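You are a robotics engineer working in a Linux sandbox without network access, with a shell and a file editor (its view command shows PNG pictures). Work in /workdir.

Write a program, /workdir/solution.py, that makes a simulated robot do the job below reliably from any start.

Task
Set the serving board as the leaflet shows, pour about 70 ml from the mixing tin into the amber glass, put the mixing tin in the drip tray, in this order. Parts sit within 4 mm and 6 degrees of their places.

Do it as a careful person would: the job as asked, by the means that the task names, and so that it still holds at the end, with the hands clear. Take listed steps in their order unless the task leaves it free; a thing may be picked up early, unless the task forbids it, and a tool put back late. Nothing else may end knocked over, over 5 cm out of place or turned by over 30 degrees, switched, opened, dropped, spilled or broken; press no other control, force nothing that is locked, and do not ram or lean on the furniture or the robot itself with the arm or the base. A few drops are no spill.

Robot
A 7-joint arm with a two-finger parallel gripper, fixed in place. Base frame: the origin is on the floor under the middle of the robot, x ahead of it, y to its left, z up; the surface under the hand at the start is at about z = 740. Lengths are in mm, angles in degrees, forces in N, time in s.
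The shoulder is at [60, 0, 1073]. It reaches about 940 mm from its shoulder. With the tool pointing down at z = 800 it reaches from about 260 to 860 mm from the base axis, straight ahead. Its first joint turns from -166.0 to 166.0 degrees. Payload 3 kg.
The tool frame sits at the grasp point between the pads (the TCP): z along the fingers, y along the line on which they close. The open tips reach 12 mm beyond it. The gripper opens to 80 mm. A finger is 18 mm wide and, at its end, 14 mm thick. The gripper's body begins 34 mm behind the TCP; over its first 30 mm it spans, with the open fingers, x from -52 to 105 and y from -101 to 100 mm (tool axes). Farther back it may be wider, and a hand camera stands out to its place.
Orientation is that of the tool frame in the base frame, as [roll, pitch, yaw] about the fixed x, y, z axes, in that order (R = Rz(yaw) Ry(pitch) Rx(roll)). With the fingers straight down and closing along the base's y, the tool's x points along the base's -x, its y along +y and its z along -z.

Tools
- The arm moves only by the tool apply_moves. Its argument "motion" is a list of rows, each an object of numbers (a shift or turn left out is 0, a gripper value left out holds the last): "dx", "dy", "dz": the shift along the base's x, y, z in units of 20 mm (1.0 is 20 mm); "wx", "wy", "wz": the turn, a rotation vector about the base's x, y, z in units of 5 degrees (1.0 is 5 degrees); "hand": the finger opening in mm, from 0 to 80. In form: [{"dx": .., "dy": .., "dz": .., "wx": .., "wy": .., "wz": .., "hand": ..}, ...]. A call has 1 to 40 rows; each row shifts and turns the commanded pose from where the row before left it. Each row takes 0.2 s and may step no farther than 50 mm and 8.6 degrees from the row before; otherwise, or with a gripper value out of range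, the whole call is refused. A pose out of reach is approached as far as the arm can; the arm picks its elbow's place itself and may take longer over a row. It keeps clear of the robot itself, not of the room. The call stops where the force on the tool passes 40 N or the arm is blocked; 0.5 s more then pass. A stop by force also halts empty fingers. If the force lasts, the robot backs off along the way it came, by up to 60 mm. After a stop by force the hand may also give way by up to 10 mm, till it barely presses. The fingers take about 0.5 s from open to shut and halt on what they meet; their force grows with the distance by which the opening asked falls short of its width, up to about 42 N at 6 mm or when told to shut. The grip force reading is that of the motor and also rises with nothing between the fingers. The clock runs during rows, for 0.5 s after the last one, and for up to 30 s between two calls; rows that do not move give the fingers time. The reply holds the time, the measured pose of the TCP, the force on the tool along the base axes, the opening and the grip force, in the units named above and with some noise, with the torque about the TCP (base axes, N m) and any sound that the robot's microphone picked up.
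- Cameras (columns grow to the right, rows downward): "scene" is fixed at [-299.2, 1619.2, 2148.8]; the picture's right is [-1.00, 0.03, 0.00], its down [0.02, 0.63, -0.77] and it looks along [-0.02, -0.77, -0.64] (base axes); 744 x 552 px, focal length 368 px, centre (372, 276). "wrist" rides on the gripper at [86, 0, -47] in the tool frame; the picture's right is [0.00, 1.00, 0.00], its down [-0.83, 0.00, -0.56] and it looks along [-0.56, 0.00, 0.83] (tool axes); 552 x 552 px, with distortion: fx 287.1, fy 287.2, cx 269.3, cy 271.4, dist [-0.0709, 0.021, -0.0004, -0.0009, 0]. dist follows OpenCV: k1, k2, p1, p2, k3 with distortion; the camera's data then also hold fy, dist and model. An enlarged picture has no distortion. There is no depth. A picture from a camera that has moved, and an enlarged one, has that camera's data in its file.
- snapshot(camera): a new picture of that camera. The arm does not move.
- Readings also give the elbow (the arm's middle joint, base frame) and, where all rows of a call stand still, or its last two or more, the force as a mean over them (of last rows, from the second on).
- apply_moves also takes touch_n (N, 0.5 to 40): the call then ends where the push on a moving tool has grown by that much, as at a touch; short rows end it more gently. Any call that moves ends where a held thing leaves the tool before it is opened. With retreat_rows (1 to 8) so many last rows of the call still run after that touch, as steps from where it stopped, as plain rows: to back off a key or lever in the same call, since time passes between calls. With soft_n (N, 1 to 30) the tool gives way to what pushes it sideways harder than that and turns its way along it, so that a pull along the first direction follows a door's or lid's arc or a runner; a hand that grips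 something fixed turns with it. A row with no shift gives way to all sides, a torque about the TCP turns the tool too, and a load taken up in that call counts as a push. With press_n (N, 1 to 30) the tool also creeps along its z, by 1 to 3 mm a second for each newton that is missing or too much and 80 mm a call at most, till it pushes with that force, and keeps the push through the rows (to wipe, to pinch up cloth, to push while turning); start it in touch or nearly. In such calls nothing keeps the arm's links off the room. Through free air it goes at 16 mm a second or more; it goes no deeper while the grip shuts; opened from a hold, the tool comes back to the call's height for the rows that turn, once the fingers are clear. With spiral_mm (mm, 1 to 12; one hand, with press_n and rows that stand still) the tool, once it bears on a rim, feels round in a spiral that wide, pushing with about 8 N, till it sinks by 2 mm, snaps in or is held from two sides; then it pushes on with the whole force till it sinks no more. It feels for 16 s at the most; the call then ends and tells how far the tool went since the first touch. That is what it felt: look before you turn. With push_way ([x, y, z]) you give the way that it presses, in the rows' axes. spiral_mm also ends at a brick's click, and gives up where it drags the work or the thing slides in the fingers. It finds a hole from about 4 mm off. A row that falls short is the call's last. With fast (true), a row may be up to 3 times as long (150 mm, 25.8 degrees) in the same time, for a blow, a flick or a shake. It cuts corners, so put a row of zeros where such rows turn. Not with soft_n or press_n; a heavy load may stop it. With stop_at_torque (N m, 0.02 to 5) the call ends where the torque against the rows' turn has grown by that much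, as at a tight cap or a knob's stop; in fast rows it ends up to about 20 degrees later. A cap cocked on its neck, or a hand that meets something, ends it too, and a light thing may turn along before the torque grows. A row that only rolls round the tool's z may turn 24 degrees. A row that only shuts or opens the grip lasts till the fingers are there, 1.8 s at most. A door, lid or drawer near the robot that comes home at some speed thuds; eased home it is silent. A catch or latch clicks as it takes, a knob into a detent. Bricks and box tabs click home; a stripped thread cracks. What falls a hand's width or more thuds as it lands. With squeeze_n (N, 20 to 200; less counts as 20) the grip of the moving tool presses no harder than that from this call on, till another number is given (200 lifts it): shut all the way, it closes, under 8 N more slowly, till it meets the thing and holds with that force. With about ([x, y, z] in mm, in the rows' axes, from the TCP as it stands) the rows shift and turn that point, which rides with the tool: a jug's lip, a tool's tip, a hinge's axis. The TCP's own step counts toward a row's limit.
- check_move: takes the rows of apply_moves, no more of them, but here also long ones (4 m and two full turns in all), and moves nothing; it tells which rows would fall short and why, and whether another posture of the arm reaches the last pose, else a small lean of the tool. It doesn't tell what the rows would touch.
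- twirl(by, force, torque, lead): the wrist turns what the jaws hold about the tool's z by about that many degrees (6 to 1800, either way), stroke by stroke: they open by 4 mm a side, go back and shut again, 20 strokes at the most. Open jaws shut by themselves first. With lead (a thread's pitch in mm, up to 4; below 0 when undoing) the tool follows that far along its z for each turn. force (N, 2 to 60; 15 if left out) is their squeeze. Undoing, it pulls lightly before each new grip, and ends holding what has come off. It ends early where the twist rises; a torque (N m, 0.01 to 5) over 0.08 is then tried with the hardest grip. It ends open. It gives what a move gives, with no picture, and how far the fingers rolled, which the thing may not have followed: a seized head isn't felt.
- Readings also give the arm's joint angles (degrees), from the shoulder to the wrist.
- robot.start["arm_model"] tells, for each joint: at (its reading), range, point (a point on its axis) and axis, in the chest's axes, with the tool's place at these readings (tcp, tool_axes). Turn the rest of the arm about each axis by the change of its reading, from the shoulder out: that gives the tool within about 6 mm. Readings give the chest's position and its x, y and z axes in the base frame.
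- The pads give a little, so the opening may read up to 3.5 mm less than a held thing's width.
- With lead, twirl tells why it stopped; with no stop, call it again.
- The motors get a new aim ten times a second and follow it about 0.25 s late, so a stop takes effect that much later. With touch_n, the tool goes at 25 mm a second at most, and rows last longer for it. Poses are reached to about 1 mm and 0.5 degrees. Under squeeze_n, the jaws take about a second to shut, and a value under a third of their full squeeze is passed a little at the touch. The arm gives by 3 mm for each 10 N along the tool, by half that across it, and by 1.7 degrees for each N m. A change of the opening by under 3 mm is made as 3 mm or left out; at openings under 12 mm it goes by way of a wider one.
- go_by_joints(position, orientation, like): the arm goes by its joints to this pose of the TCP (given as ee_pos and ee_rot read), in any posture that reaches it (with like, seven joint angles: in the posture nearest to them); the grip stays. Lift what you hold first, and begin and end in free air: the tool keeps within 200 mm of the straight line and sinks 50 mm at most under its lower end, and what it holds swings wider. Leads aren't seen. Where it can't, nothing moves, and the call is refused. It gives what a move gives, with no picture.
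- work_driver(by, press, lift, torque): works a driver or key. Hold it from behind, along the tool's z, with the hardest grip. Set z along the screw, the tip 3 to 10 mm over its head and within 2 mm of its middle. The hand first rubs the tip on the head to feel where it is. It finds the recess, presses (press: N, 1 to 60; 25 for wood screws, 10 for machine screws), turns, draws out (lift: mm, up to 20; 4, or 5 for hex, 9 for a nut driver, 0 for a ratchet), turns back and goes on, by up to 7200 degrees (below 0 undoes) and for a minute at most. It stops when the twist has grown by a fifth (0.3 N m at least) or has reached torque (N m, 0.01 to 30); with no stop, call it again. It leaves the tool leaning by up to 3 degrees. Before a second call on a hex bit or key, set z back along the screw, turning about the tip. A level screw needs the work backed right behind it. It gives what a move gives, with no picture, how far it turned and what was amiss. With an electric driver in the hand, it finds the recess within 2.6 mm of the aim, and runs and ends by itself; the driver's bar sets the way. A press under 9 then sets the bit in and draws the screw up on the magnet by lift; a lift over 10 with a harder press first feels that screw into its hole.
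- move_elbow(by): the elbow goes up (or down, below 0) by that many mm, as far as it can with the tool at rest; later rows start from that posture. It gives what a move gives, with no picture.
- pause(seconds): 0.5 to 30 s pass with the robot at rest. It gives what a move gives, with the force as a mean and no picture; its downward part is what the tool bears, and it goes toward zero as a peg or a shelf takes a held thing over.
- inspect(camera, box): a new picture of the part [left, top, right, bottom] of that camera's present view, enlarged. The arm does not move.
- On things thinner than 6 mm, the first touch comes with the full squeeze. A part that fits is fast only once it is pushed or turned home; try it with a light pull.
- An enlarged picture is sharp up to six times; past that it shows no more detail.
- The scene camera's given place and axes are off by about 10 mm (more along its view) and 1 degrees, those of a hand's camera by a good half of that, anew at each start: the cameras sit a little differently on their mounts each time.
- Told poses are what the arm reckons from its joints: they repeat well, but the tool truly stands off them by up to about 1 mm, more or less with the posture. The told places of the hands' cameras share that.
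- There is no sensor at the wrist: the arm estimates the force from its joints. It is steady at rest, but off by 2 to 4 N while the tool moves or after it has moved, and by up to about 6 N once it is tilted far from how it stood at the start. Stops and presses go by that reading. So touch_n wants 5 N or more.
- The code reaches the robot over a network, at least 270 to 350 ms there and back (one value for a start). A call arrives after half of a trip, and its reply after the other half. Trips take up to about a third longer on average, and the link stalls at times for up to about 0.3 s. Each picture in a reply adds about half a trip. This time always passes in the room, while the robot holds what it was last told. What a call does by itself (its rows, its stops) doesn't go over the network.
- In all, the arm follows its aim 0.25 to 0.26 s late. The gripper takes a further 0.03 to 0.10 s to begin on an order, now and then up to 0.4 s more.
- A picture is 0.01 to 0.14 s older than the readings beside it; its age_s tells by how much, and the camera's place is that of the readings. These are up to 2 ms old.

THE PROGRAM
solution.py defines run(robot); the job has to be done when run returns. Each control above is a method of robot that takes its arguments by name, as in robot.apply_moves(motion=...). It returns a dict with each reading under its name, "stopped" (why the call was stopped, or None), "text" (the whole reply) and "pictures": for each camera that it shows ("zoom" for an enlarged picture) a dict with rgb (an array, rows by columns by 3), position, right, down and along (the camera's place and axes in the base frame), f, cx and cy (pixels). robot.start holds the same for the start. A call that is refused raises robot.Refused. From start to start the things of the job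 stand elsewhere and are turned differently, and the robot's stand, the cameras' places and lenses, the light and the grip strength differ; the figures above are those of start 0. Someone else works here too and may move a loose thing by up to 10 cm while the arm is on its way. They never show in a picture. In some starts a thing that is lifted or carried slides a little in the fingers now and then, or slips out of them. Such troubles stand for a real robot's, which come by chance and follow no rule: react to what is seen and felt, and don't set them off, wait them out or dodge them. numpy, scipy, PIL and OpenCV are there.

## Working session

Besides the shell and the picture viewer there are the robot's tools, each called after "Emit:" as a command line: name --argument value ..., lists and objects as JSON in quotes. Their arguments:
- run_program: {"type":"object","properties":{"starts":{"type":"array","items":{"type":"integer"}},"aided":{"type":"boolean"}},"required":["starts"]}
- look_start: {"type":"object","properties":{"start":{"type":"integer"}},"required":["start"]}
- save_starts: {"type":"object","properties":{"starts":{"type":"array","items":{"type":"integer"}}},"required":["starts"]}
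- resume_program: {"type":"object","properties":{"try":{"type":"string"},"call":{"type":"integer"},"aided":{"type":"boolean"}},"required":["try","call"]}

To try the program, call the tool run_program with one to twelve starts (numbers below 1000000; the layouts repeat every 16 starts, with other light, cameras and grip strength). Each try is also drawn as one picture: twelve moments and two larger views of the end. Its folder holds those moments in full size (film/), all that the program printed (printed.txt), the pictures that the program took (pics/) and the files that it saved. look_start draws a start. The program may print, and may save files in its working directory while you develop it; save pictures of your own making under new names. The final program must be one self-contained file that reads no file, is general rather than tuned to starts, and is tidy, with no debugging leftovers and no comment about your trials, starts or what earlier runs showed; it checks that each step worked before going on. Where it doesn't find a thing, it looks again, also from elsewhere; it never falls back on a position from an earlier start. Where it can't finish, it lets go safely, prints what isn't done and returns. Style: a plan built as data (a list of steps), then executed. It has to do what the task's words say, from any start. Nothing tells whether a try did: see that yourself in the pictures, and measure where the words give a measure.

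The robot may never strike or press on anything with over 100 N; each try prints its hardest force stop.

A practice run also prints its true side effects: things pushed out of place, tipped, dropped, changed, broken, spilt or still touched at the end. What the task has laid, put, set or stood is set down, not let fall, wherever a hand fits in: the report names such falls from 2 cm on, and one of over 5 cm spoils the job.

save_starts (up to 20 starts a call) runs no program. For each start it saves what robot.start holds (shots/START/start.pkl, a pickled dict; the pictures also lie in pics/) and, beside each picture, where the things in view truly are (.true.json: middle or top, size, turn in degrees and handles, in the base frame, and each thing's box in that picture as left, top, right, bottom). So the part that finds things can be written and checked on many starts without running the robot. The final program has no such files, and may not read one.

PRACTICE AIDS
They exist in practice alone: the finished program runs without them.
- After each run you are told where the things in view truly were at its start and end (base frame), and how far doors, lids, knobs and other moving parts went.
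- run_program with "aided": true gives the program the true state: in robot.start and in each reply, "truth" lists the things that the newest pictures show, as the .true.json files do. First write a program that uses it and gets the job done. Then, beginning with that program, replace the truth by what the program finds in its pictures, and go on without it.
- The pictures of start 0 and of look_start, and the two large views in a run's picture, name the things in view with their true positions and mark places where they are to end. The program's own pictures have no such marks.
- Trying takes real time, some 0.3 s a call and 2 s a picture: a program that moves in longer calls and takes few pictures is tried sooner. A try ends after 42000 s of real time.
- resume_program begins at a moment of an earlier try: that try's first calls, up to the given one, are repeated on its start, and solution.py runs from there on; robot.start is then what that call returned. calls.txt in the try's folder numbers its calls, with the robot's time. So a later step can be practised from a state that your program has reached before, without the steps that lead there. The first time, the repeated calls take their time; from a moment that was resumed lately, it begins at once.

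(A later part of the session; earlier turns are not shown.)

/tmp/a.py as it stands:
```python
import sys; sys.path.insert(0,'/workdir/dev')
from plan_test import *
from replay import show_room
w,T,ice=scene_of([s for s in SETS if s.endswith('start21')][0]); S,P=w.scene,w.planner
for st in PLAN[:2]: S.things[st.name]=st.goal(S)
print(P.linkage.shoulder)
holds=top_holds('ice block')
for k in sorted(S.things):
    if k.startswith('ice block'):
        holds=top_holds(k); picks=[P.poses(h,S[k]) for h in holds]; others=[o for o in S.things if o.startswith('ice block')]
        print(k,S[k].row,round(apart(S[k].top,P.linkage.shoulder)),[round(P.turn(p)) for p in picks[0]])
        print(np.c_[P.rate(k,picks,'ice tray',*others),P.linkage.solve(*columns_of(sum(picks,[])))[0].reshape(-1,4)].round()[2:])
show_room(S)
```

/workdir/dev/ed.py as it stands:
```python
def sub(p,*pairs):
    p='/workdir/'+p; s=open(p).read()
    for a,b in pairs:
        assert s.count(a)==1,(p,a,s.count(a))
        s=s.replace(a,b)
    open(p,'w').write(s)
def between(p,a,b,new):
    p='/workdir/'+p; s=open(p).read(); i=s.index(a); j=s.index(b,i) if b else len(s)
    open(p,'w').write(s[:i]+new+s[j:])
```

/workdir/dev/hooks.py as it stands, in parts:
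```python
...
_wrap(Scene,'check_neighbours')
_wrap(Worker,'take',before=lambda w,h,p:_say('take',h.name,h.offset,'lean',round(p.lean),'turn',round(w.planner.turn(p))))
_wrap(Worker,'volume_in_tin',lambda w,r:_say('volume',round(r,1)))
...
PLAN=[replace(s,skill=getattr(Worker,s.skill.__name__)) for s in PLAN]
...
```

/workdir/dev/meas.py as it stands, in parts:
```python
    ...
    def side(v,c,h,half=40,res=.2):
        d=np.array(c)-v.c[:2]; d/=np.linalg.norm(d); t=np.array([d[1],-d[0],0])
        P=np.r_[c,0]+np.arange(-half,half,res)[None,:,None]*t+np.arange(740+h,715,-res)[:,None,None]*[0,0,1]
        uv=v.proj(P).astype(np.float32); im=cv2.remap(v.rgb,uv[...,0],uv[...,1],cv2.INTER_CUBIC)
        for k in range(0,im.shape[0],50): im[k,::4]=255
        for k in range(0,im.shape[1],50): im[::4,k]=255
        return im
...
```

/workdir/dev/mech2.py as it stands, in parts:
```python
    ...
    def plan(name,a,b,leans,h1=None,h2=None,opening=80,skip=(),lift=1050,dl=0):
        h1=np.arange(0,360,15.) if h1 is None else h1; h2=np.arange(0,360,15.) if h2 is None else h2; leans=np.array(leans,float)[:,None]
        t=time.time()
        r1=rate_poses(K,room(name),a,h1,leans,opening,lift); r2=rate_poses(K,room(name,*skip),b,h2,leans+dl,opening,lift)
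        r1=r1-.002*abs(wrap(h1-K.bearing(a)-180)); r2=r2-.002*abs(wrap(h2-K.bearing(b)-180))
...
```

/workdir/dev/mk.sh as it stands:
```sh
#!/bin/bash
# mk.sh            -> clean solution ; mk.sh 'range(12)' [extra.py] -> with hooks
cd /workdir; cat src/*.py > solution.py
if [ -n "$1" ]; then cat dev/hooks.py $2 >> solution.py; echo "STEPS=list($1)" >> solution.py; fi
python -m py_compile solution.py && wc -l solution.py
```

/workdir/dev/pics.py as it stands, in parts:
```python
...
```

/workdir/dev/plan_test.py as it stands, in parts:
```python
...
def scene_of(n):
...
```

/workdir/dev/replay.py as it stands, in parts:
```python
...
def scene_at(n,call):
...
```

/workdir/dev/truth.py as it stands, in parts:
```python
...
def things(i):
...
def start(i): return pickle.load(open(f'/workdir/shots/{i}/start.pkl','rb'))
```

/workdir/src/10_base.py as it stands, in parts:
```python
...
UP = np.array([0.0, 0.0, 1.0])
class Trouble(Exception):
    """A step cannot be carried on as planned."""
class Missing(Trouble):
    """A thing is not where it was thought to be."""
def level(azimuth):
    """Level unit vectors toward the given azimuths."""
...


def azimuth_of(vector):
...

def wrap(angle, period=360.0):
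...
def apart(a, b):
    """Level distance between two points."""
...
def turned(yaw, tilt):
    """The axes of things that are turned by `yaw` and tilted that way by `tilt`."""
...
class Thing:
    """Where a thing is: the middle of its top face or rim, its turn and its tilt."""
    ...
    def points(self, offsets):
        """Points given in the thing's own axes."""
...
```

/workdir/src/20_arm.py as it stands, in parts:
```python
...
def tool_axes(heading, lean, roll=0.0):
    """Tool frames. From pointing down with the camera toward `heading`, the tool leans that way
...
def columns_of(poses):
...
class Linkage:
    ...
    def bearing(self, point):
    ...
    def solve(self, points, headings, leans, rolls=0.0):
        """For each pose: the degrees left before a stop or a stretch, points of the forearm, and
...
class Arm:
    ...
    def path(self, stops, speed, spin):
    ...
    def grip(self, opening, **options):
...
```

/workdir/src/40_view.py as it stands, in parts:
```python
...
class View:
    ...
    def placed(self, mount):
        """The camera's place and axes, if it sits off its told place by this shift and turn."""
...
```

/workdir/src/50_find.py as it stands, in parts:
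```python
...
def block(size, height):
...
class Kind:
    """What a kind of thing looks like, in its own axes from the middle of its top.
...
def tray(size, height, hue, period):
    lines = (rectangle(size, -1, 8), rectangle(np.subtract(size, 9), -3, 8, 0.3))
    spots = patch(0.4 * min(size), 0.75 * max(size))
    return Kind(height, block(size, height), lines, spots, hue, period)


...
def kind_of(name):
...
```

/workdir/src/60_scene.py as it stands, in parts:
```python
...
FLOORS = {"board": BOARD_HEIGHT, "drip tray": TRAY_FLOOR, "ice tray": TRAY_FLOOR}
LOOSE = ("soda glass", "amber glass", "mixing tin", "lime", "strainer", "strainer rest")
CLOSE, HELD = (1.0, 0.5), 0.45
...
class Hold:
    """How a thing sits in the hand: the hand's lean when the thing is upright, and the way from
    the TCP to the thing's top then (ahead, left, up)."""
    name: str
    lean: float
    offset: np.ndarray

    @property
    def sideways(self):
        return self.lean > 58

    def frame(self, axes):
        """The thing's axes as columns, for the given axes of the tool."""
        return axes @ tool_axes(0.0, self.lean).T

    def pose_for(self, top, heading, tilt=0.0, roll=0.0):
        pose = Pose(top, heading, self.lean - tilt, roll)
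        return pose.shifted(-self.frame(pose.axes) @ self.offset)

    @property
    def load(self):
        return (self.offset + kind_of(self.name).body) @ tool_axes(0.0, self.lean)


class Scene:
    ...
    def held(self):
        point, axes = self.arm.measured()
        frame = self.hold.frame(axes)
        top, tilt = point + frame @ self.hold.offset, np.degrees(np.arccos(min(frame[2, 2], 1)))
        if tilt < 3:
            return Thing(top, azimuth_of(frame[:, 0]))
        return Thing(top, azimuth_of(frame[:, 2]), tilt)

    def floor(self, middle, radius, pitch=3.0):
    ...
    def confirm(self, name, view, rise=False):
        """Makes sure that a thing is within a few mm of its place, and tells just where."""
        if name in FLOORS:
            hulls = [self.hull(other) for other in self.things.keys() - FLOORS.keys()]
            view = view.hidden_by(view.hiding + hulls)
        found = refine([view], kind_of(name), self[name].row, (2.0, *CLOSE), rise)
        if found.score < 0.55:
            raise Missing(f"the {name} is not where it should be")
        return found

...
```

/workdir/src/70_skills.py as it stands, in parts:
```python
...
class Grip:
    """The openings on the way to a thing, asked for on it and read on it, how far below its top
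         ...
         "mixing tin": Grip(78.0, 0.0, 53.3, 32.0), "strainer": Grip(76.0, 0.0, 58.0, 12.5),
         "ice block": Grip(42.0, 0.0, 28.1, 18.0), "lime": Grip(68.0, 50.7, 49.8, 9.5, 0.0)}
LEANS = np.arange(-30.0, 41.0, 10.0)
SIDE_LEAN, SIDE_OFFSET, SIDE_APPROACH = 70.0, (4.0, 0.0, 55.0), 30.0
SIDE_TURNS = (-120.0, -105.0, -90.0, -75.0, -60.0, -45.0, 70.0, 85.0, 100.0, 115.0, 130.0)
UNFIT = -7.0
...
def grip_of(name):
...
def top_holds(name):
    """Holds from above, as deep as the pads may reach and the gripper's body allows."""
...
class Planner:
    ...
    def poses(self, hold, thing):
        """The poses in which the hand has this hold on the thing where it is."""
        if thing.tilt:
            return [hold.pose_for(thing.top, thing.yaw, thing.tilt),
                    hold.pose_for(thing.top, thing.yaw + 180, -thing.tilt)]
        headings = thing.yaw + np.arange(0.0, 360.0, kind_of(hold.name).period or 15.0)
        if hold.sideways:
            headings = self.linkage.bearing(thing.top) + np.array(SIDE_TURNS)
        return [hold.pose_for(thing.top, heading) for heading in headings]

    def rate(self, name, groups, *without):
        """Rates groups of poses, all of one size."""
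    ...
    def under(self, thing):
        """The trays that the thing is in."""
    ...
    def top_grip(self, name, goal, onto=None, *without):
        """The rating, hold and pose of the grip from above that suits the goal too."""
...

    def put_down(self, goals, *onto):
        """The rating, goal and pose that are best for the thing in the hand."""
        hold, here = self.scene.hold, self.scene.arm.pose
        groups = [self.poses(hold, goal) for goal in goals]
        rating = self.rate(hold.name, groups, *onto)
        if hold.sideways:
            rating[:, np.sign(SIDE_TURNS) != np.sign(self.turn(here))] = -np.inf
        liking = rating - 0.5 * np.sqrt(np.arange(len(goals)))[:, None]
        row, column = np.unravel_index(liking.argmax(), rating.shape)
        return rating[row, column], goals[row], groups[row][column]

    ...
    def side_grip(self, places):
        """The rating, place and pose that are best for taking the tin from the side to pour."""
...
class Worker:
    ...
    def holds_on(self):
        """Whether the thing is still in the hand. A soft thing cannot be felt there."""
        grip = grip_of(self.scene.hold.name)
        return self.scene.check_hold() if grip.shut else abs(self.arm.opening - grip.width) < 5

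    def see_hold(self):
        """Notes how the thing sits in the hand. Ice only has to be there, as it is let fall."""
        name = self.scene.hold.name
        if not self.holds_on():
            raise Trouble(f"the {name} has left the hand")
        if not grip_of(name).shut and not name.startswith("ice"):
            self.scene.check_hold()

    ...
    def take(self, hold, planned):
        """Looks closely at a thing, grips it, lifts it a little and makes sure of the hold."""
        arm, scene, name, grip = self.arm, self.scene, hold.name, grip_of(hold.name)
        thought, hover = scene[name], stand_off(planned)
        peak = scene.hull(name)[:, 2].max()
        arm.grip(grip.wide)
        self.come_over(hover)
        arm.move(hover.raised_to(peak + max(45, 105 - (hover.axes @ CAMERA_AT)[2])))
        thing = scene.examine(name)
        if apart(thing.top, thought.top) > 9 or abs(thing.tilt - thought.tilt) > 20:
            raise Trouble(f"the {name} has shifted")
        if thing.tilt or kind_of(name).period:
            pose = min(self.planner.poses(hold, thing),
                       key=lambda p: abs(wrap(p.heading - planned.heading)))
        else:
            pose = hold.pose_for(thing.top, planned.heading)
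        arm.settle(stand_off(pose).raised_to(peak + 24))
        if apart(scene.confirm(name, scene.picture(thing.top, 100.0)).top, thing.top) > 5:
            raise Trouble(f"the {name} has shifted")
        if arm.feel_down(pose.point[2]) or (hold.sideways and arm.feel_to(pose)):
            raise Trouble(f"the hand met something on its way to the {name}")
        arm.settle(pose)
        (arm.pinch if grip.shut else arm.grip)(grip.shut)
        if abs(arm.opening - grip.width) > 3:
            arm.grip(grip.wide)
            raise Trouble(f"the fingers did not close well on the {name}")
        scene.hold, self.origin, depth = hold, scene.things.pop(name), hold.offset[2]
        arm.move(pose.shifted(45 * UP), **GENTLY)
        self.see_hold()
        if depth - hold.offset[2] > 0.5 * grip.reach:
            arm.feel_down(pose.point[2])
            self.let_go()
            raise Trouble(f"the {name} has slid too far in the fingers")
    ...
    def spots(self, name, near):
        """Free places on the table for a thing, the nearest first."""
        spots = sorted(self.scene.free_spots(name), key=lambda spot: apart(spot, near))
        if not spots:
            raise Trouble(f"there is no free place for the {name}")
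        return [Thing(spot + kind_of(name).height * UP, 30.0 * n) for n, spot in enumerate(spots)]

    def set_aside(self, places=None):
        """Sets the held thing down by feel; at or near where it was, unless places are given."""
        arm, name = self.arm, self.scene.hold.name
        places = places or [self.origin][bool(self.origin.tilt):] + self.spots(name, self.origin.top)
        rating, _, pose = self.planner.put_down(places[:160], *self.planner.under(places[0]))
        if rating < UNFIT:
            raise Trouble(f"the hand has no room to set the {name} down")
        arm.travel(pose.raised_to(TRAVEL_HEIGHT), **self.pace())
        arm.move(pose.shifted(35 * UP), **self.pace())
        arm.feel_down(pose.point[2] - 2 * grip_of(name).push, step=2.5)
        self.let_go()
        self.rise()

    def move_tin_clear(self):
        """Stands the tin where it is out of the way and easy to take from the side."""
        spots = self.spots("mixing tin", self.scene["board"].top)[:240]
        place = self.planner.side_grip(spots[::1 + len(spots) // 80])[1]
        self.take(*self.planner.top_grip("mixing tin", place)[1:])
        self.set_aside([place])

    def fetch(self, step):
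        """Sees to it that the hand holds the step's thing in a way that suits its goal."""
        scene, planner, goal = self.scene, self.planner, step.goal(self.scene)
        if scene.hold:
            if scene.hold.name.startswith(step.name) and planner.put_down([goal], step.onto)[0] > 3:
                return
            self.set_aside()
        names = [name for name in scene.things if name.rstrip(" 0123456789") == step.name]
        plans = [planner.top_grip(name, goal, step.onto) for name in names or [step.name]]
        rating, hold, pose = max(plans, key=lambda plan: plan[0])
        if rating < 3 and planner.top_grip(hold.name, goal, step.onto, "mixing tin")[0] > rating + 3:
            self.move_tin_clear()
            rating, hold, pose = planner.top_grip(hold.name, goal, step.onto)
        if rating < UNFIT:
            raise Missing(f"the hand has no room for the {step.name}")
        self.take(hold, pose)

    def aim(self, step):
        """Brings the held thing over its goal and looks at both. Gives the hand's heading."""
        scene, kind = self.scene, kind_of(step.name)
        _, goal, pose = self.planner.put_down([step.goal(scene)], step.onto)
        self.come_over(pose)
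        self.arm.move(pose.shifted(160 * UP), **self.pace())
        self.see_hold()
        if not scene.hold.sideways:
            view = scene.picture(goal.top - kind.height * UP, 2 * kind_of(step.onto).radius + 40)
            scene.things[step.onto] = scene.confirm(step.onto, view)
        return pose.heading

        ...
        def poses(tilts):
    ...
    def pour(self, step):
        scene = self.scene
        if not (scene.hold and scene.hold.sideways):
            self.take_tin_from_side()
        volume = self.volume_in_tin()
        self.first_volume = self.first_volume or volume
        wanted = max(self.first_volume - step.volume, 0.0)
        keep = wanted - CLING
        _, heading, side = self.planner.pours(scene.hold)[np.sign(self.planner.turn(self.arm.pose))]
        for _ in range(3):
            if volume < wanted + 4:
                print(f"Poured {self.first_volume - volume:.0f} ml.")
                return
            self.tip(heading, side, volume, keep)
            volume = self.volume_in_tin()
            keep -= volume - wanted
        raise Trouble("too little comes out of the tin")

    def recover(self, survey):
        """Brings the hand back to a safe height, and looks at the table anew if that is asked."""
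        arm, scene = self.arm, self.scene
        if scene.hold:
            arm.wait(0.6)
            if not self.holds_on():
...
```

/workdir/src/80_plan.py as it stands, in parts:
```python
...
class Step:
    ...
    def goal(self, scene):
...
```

View /workdir/dev/v.png

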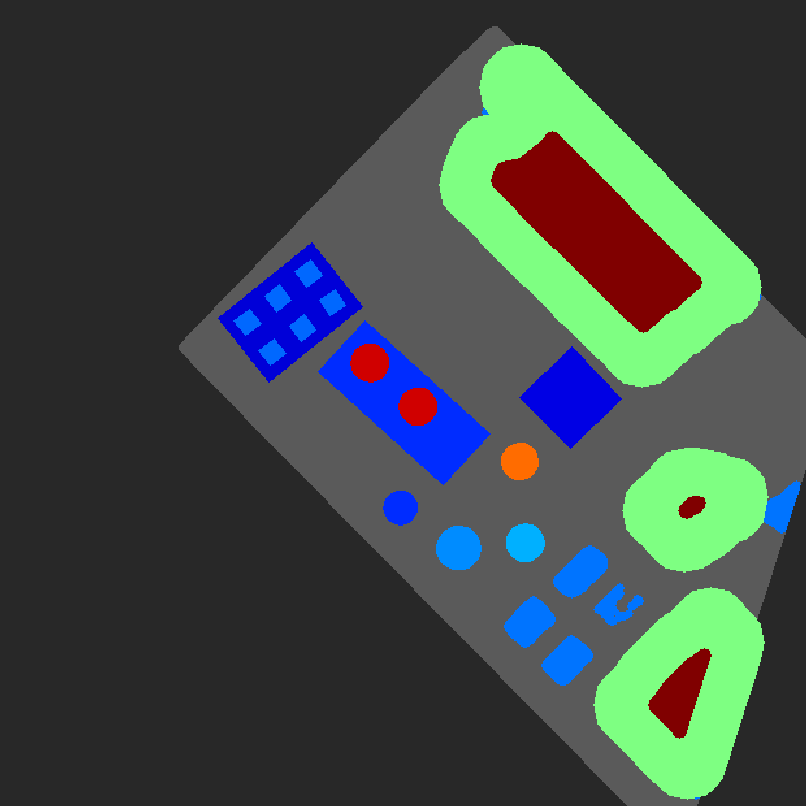

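```bash
cd /workdir && cat >> /tmp/a.py <<'E'
print(P.linkage.range.T)
k='ice block 2'; turns=np.arange(-180,180,15.)
print('    ',turns)
for h in top_holds(k)[1:]:
    ps=[h.pose_for(S[k].top,P.linkage.bearing(S[k].top)+t) for t in turns]
    print(int(h.lean),P.rate(k,[ps],'ice tray',*others)[0].round()); print('  e',P.linkage.solve(*columns_of(ps))[0].round())
for l in (5,10,20):
  ps=[Hold(k,l,np.array([0,0,5.])).pose_for(S[k].top,P.linkage.bearing(S[k].top)+t) for t in (10,25,41,55,70)]
  print(P.linkage.solve(*columns_of(ps))[2].round())
E
python /tmp/a.py | tail -32; python -c "
import pickle; s=pickle.load(open('/workdir/shots/5/start.pkl','rb')); print(s['arm_model']['range'])"
```

```text
[[-164.  -99. -164.    6. -164.  -33. -209.]
 [ 164.   99.  164.  174.  164.  179.  119.]]
     [-180. -165. -150. -135. -120. -105.  -90.  -75.  -60.  -45.  -30.  -15.    0.   15.   30.   45.   60.   75.   90.  105.  120.  135.  150.  165.]
-20 [ -25.  -17.  -31.  -33.  -18.  -14. -141. -141. -141. -141. -141. -141. -142. -141. -141. -141. -141. -141. -141.   -4.  -28.  -30.  -32.  -27.]
  e [ 25.  26.  31.  30.  23.  13. -90. -90. -90. -90. -90. -90. -90. -90. -90. -90. -90. -90. -90.  13.  23.  30.  31.  26.]
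-10 [  -8.   -7.  -32.  -32.  -10. -141. -141. -141. -141. -141. -141. -141. -141. -141. -141. -141. -141. -141. -141. -141.  -31.  -31.  -31.  -23.]
  e [ 25.  25.  23.  20.  15.   8. -90. -90. -90. -90. -90. -90. -90. -90. -90. -90. -90. -90. -90.   8.  15.  20.  23.  25.]
0 [-138. -138. -138. -138. -138. -138. -138. -138. -138. -138. -138. -138. -138. -138. -138. -138. -138. -138. -138. -138. -138. -138. -138. -138.]
  e [ -3.  -3.  -3.  -3.  -3.  -3.  -3.  -3.  -3.  -3.  -3.  -3.  -3.  -3.  -3. -16.  -3.  -3.  -3.  -3.  -3.  -3.  -3.  -3.]
10 [-137. -138. -138. -138. -138. -138. -138. -138.  -28.  -28.  -28.  -12.   -2.   -3.  -11.  -36.   -4. -138. -138. -138. -138. -138. -138. -138.]
  e [-90. -90. -90. -90. -90. -90. -90.   8.  15.  20.  23.  25.  25.  12.  -6. -22.   6.   8. -90. -90. -90. -90. -90. -90.]
20 [-138. -138. -138. -138. -138. -138. -138.   -1.  -25.  -27.  -30.  -24.   -8.  -13.  -24.  -51.  -15.  -19. -138. -138. -138. -138. -138. -138.]
  e [-90. -90. -90. -90. -90. -90. -90.  13.  23.  30.  31.  26.  25.   7. -14. -32.  15.  13. -90. -90. -90. -90. -90. -90.]
30 [-138. -139. -139. -139. -139. -139. -139.   10.  -18.  -29.  -31.  -24.  -21.  -30.  -43.  -72.  -31.  -29. -139. -139. -139. -139. -139. -139.]
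  e [-90. -90. -90. -90. -90. -90. -90.  14.  27.  30.  18.  11.   9.  -0. -26. -45.  27.  14. -90. -90. -90. -90. -90. -90.]
40 [-139. -139. -139. -139. -139. -139. -139.   13.  -11.  -29.  -31.  -25.  -22.  -37.  -72.  -99.  -42.  -32. -139. -139. -139. -139. -139. -139.]
  e [-90. -90. -90. -90. -90. -90. -90.  13.  29.  26.   9.  -3.  -6.  -5. -45. -63.  29.  13. -90. -90. -90. -90. -90. -90.]
[[  83.   70.    0.   52.    1.   53. -191.]
 [  83.   71.    1.   51.    2.   54. -207.]
 [  82.   72.    1.   49.    3.   56. -223.]
 [  82.   73.    1.   46.    4.   58.  122.]
 [  82.   75.    1.   42.    4.   61.  107.]]
[[  83.   66.    1.   61.    2.   43. -192.]
 [  82.   67.    1.   60.    4.   44. -209.]
 [  81.   68.    2.   57.    7.   48. -227.]
 [  81.   70.    2.   53.    8.   52.  118.]
 [  80.   73.    2.   47.    9.   57.  103.]]
[[  81.   62.    2.   73.    4.   25. -195.]
 [  79.   63.    5.   71.   11.   29. -216.]
 [  78.   64.    6.   67.   16.   35. -236.]
 [  77.   67.    5.   61.   18.   43.  109.]
 [  77.   71.    5.   53.   18.   53.   95.]]
[[-164.0, 164.0], [-99.0, 99.0], [-164.0, 164.0], [6.0, 174.0], [-164.0, 164.0], [-33.0, 179.0], [-209.0, 119.0]]
```

```bash
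cd /workdir && cat > /tmp/e.py <<'E'
import sys; sys.path.insert(0,'/workdir/dev')
from ed import *
sub('src/60_scene.py',('''    the TCP to the thing's top then (ahead, left, up)."""
    name: str
    lean: float
    offset: np.ndarray
''','''    the TCP to the thing's top then (ahead, left, up). In a makeshift hold, which only serves to
    shift the thing, it is turned and tilted by `lie` at that lean."""
    name: str
    lean: float
    offset: np.ndarray
    lie: tuple = (0.0, 0.0)

    @property
    def makeshift(self):
        return any(self.lie)
'''),
("        return (self.offset + kind_of(self.name).body) @ tool_axes(0.0, self.lean)\n",
 "        body = Thing(self.offset, *self.lie).points(kind_of(self.name).body)\n        return body @ tool_axes(0.0, self.lean)\n"),
('''        top, tilt = point + frame @ self.hold.offset, np.degrees(np.arccos(min(frame[2, 2], 1)))
        if tilt < 3:
            return Thing(top, azimuth_of(frame[:, 0]))
        return Thing(top, azimuth_of(frame[:, 2]), tilt)
''','''        ahead, _, up = turned(*self.hold.lie) @ frame.T
        top, tilt = point + frame @ self.hold.offset, np.degrees(np.arccos(min(up[2], 1)))
        return Thing(top, azimuth_of(ahead)) if tilt < 3 else Thing(top, azimuth_of(up), tilt)
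'''),
("        if found.score < 0.55:\n","        if found.score < kind_of(name).sure - 0.2:\n"))
sub('src/50_find.py',("    return Kind(height, block(size, height), lines, spots, hue, period)","    return Kind(height, block(size, height), lines, spots, hue, period, sure=1.15)"))
sub('src/70_skills.py',("Grip(42.0, 0.0, 28.1, 18.0)","Grip(44.0, 0.0, 28.1, 18.0)"),
('''        if thing.tilt:
            return [hold''','''        if hold.makeshift:
            return [hold.pose_for(thing.top, thing.yaw - hold.lie[0])]
        if thing.tilt:
            return [hold'''),
('''    def put_down(self''','''    def makeshift_grip(self, name):
        """The rating, hold and pose of the best grip at a slant, for a block or a toppled thing."""
        thing = self.scene[name]
        ways = list(itertools.product(range(0, 360, 180 if thing.tilt else 90), SLANTS, LEANS))
        holds = [Hold(name, lean, 4 * UP + 6 * bool(thing.tilt) * level(side + slant),
                      (side + slant, thing.tilt)) for side, slant, lean in ways]
        picks = [self.poses(hold, thing) for hold in holds]
        rating = self.rate(name, picks, *self.under(thing))[:, 0]
        best = np.argmax(rating - [0.15 * abs(slant) for _, slant, _ in ways])
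        return rating[best], holds[best], picks[best][0]

    def roomy(self, name, places):
        """Those of the places at which the thing could be taken well."""
        groups = [[pose for hold in top_holds(name)[::2] for pose in self.poses(hold, place)]
                  for place in places]
        return [place for place, rating in zip(places, self.rate(name, groups)) if rating.max() > 8]

    def put_down(self'''),
("LEANS = np.arange(-30.0, 41.0, 10.0)\n","LEANS, SLANTS = np.arange(-30.0, 41.0, 10.0), np.arange(-36.0, 37.0, 8.0)\n"),
("else abs(self.arm.opening - grip.width) < 5","else self.arm.opening > 0.7 * grip.width"),
('''        if not grip_of(name).shut and not name.startswith("ice"):''','''        if not (grip_of(name).shut or name.startswith("ice") or self.scene.hold.makeshift):'''),
('''        if apart(thing.top, thought.top) > 9 or abs(thing.tilt - thought.tilt) > 20:
            raise Trouble(f"the {name} has shifted")
        if thing.tilt or kind_of(name).period:
            pose = min(self.planner.poses(hold, thing),
                       key=lambda p: abs(wrap(p.heading - planned.heading)))
        else:
            pose = hold.pose_for(thing.top, planned.heading)
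''','''        period = 360.0 if thing.tilt else kind_of(name).period
        turn = wrap(thing.yaw - thought.yaw, period) if period else 0.0
        if apart(thing.top, thought.top) > 9 or abs(thing.tilt - thought.tilt) + abs(turn) > 12:
            raise Trouble(f"the {name} has shifted")
        pose = hold.pose_for(thing.top, planned.heading + turn, hold.lean - planned.lean)
'''),
("        if abs(arm.opening - grip.width) > 3:\n","        if abs(arm.opening - grip.width) > (12 if hold.makeshift else 3):\n"),
('''        return [Thing(spot + kind_of(name).height * UP, 30.0 * n) for n, spot in enumerate(spots)]
''','''        kind, hold = kind_of(name), self.scene.hold
        height, tilt = kind.toppled if hold and hold.lie[1] else (kind.height, 0.0)
        return [Thing(spot + height * UP, 50.0 * count, tilt) for count, spot in enumerate(spots)]
'''),
('''    def fetch(self, step):''','''    def shift(self, hold, pose):
        """Takes a thing as it can be taken, and lays it where there is room for a proper grip."""
        self.take(hold, pose)
        self.set_aside(self.planner.roomy(hold.name, self.spots(hold.name, self.origin.top)[:120]))

    def fetch(self, step):'''),
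('''            if scene.hold.name.startswith(step.name) and planner.put_down([goal], step.onto)[0] > 3:
''','''            if (scene.hold.name.startswith(step.name) and not scene.hold.makeshift
                    and planner.put_down([goal], step.onto)[0] > 3):
'''),
('''        if rating < UNFIT:
            raise Missing(f"the hand has no room for the {step.name}")
''','''        if rating < 0 and (scene[hold.name].tilt or kind_of(hold.name).period):
            better, *grip = planner.makeshift_grip(hold.name)
            if better > max(rating + 2, UNFIT):
                self.shift(*grip)
                rating, hold, pose = planner.top_grip(hold.name, goal, step.onto)
        if rating < UNFIT:
            raise Missing(f"the hand has no room for the {step.name}")
'''))
sub('dev/hooks.py',("'turn',round(w.planner.turn(p))))","'turn',round(w.planner.turn(p)),'lie',h.lie))"))
E
python /tmp/e.py; cat > /tmp/a.py <<'E'
import sys; sys.path.insert(0,'/workdir/dev')
from replay import *
w=scene_at('015_start2',86); s=w.scene; p=w.planner
s.things['strainer']=Thing(np.array([333,392.5,773.2]),105.,51.7)
t=time.time(); r,h,q=p.makeshift_grip('strainer'); print(r,h,q,time.time()-t)
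w.arm.aim=(q.point,q.axes); s.hold=h; w.origin=s.things.pop('strainer'); R=p.roomy('strainer',w.spots('strainer',w.origin.top)[:120]); print(len(R),p.put_down(R),time.time()-t)
from plan_test import *
w,T,ice=scene_of([s for s in SETS if s.endswith('start21')][0]); S,P=w.scene,w.planner
for st in PLAN[:2]: S.things[st.name]=st.goal(S)
for k in range(6):
    if k!=2: del S.things[f'ice block {k}']
print(P.makeshift_grip('ice block 2'))
E
python /tmp/a.py; dev/mk.sh 'range(18)'
```

```text
-4.851101089568034 Hold(name='strainer', lean=np.float64(20.0), offset=array([-5.6, -2.1,  4. ]), lie=(np.float64(200.0), 51.7)) Pose(point=array([334.6, 386.7, 769.2]), heading=np.float64(-95.0), lean=np.float64(20.0), roll=0.0) 0.15787243843078613
4 (np.float64(14.317381361888115), Thing(top=array([ 96.9, 835.1, 771.7]), yaw=4600.0, tilt=51.5, score=0.0), Pose(point=array([ 95.9, 841. , 767.7]), heading=np.float64(4400.0), lean=np.float64(20.0), roll=0.0)) 0.7718827724456787
(np.float64(10.599158041674444), Hold(name='ice block 2', lean=np.float64(40.0), offset=array([0., 0., 4.]), lie=(np.float64(28.0), np.float64(0.0))), Pose(point=array([153.7, 794.2, 769. ]), heading=np.float64(6.311906907205412), lean=np.float64(40.0), roll=0.0))
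1748 solution.py
```

```bash
cd /workdir && cat > /tmp/e.py <<'E'
import sys; sys.path.insert(0,'/workdir/dev')
from ed import *
sub('src/70_skills.py',("    def makeshift_grip(self, name):","    def makeshift_grip(self, name, *without):"),
("self.rate(name, picks, *self.under(thing))[:, 0]","self.rate(name, picks, *self.under(thing), *without)[:, 0]"),
('''    def roomy(self''','''    def best_grip(self, step, *without):
        """The best grip on any thing that would do for the step; a makeshift one only at need."""
        scene, goal = self.scene, step.goal(self.scene)
        names = [name for name in scene.things if name.rstrip(" 0123456789") == step.name]
        plans = [self.top_grip(name, goal, step.onto, *without) for name in names or [step.name]]
        if all(rating < 0 for rating, *_ in plans):
            others = [self.makeshift_grip(name, *without) for name in names
                      if scene[name].tilt or kind_of(name).period]
            plans += [(min(rating - 2, 0), hold, pose) for rating, hold, pose in others]
        return max(plans, key=lambda plan: plan[0])

    def roomy(self'''),
('''    def move_tin_clear(self):
        """Stands the tin where it is out of the way and easy to take from the side."""
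        spots = self.spots("mixing tin", self.scene["board"].top)[:240]
''','''    def move_tin_clear(self, *busy):
        """Stands the tin where it is easy to take from the side, and far from the busy places."""
        spots = self.spots("mixing tin", self.scene["board"].top)
        spots.sort(key=lambda spot: any(apart(spot.top, place) < 150 for place in busy))
        spots = spots[:240]
'''))
between('src/70_skills.py','        names = [name for name in scene.things if name.rstrip(" 0123456789") == step.name]\n        plans = [planner','    def aim(self','''        for _ in range(3):
            rating, hold, pose = planner.best_grip(step)
            if rating < 3 and planner.best_grip(step, "mixing tin")[0] > rating + 3:
                waiting = scene.things.keys() - scene.placed.keys() - {*FLOORS, "mixing tin"}
                self.move_tin_clear(goal.top, *(scene[name].top for name in waiting))
            elif rating < UNFIT:
                break
            elif hold.makeshift:
                self.shift(hold, pose)
            else:
                return self.take(hold, pose)
        raise Missing(f"the hand has no room for the {step.name}")

''')
E
python /tmp/e.py; dev/mk.sh 'range(18)'; python - <<'E'
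import sys; sys.path.insert(0,'/workdir/dev')
from replay import *
w=scene_at('015_start2',86); s=w.scene; p=w.planner
s.things['strainer']=Thing(np.array([333,392.5,773.2]),105.,51.7)
print(p.best_grip(PLAN[15])); print(p.best_grip(PLAN[15],'mixing tin')); print(len(w.spots('mixing tin',s['board'].top)))
E
```

```text
1759 solution.py
(np.float64(-6.851101089568034), Hold(name='strainer', lean=np.float64(20.0), offset=array([-5.6, -2.1,  4. ]), lie=(np.float64(200.0), 51.7)), Pose(point=array([334.6, 386.7, 769.2]), heading=np.float64(-95.0), lean=np.float64(20.0), roll=0.0))
(0, Hold(name='strainer', lean=np.float64(10.0), offset=array([-4.9, -3.5,  4. ]), lie=(np.float64(216.0), 51.7)), Pose(point=array([334.6, 386.7, 769.2]), heading=np.float64(-111.0), lean=np.float64(10.0), roll=0.0))
103
```

```bash
cd /workdir && cat > /tmp/e.py <<'E'
import sys; sys.path.insert(0,'/workdir/dev')
from ed import *
between('src/70_skills.py','        spots = self.spots("mixing tin", self.scene["board"].top)\n','        self.take(*self.planner.top_grip("mixing tin", place)','''        spots = self.spots("mixing tin", self.scene["board"].top)[:240]
        for berth in (150.0, 120.0, 90.0, 0.0):
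            far = [spot for spot in spots if all(apart(spot.top, at) >= berth for at in busy)]
            rating, place, *_ = self.planner.side_grip(far[::1 + len(far) // 80] or spots[-1:])
            if rating > 3:
                break
''')
E
python /tmp/e.py; dev/mk.sh 'range(18)'
```

```text
1761 solution.py
```

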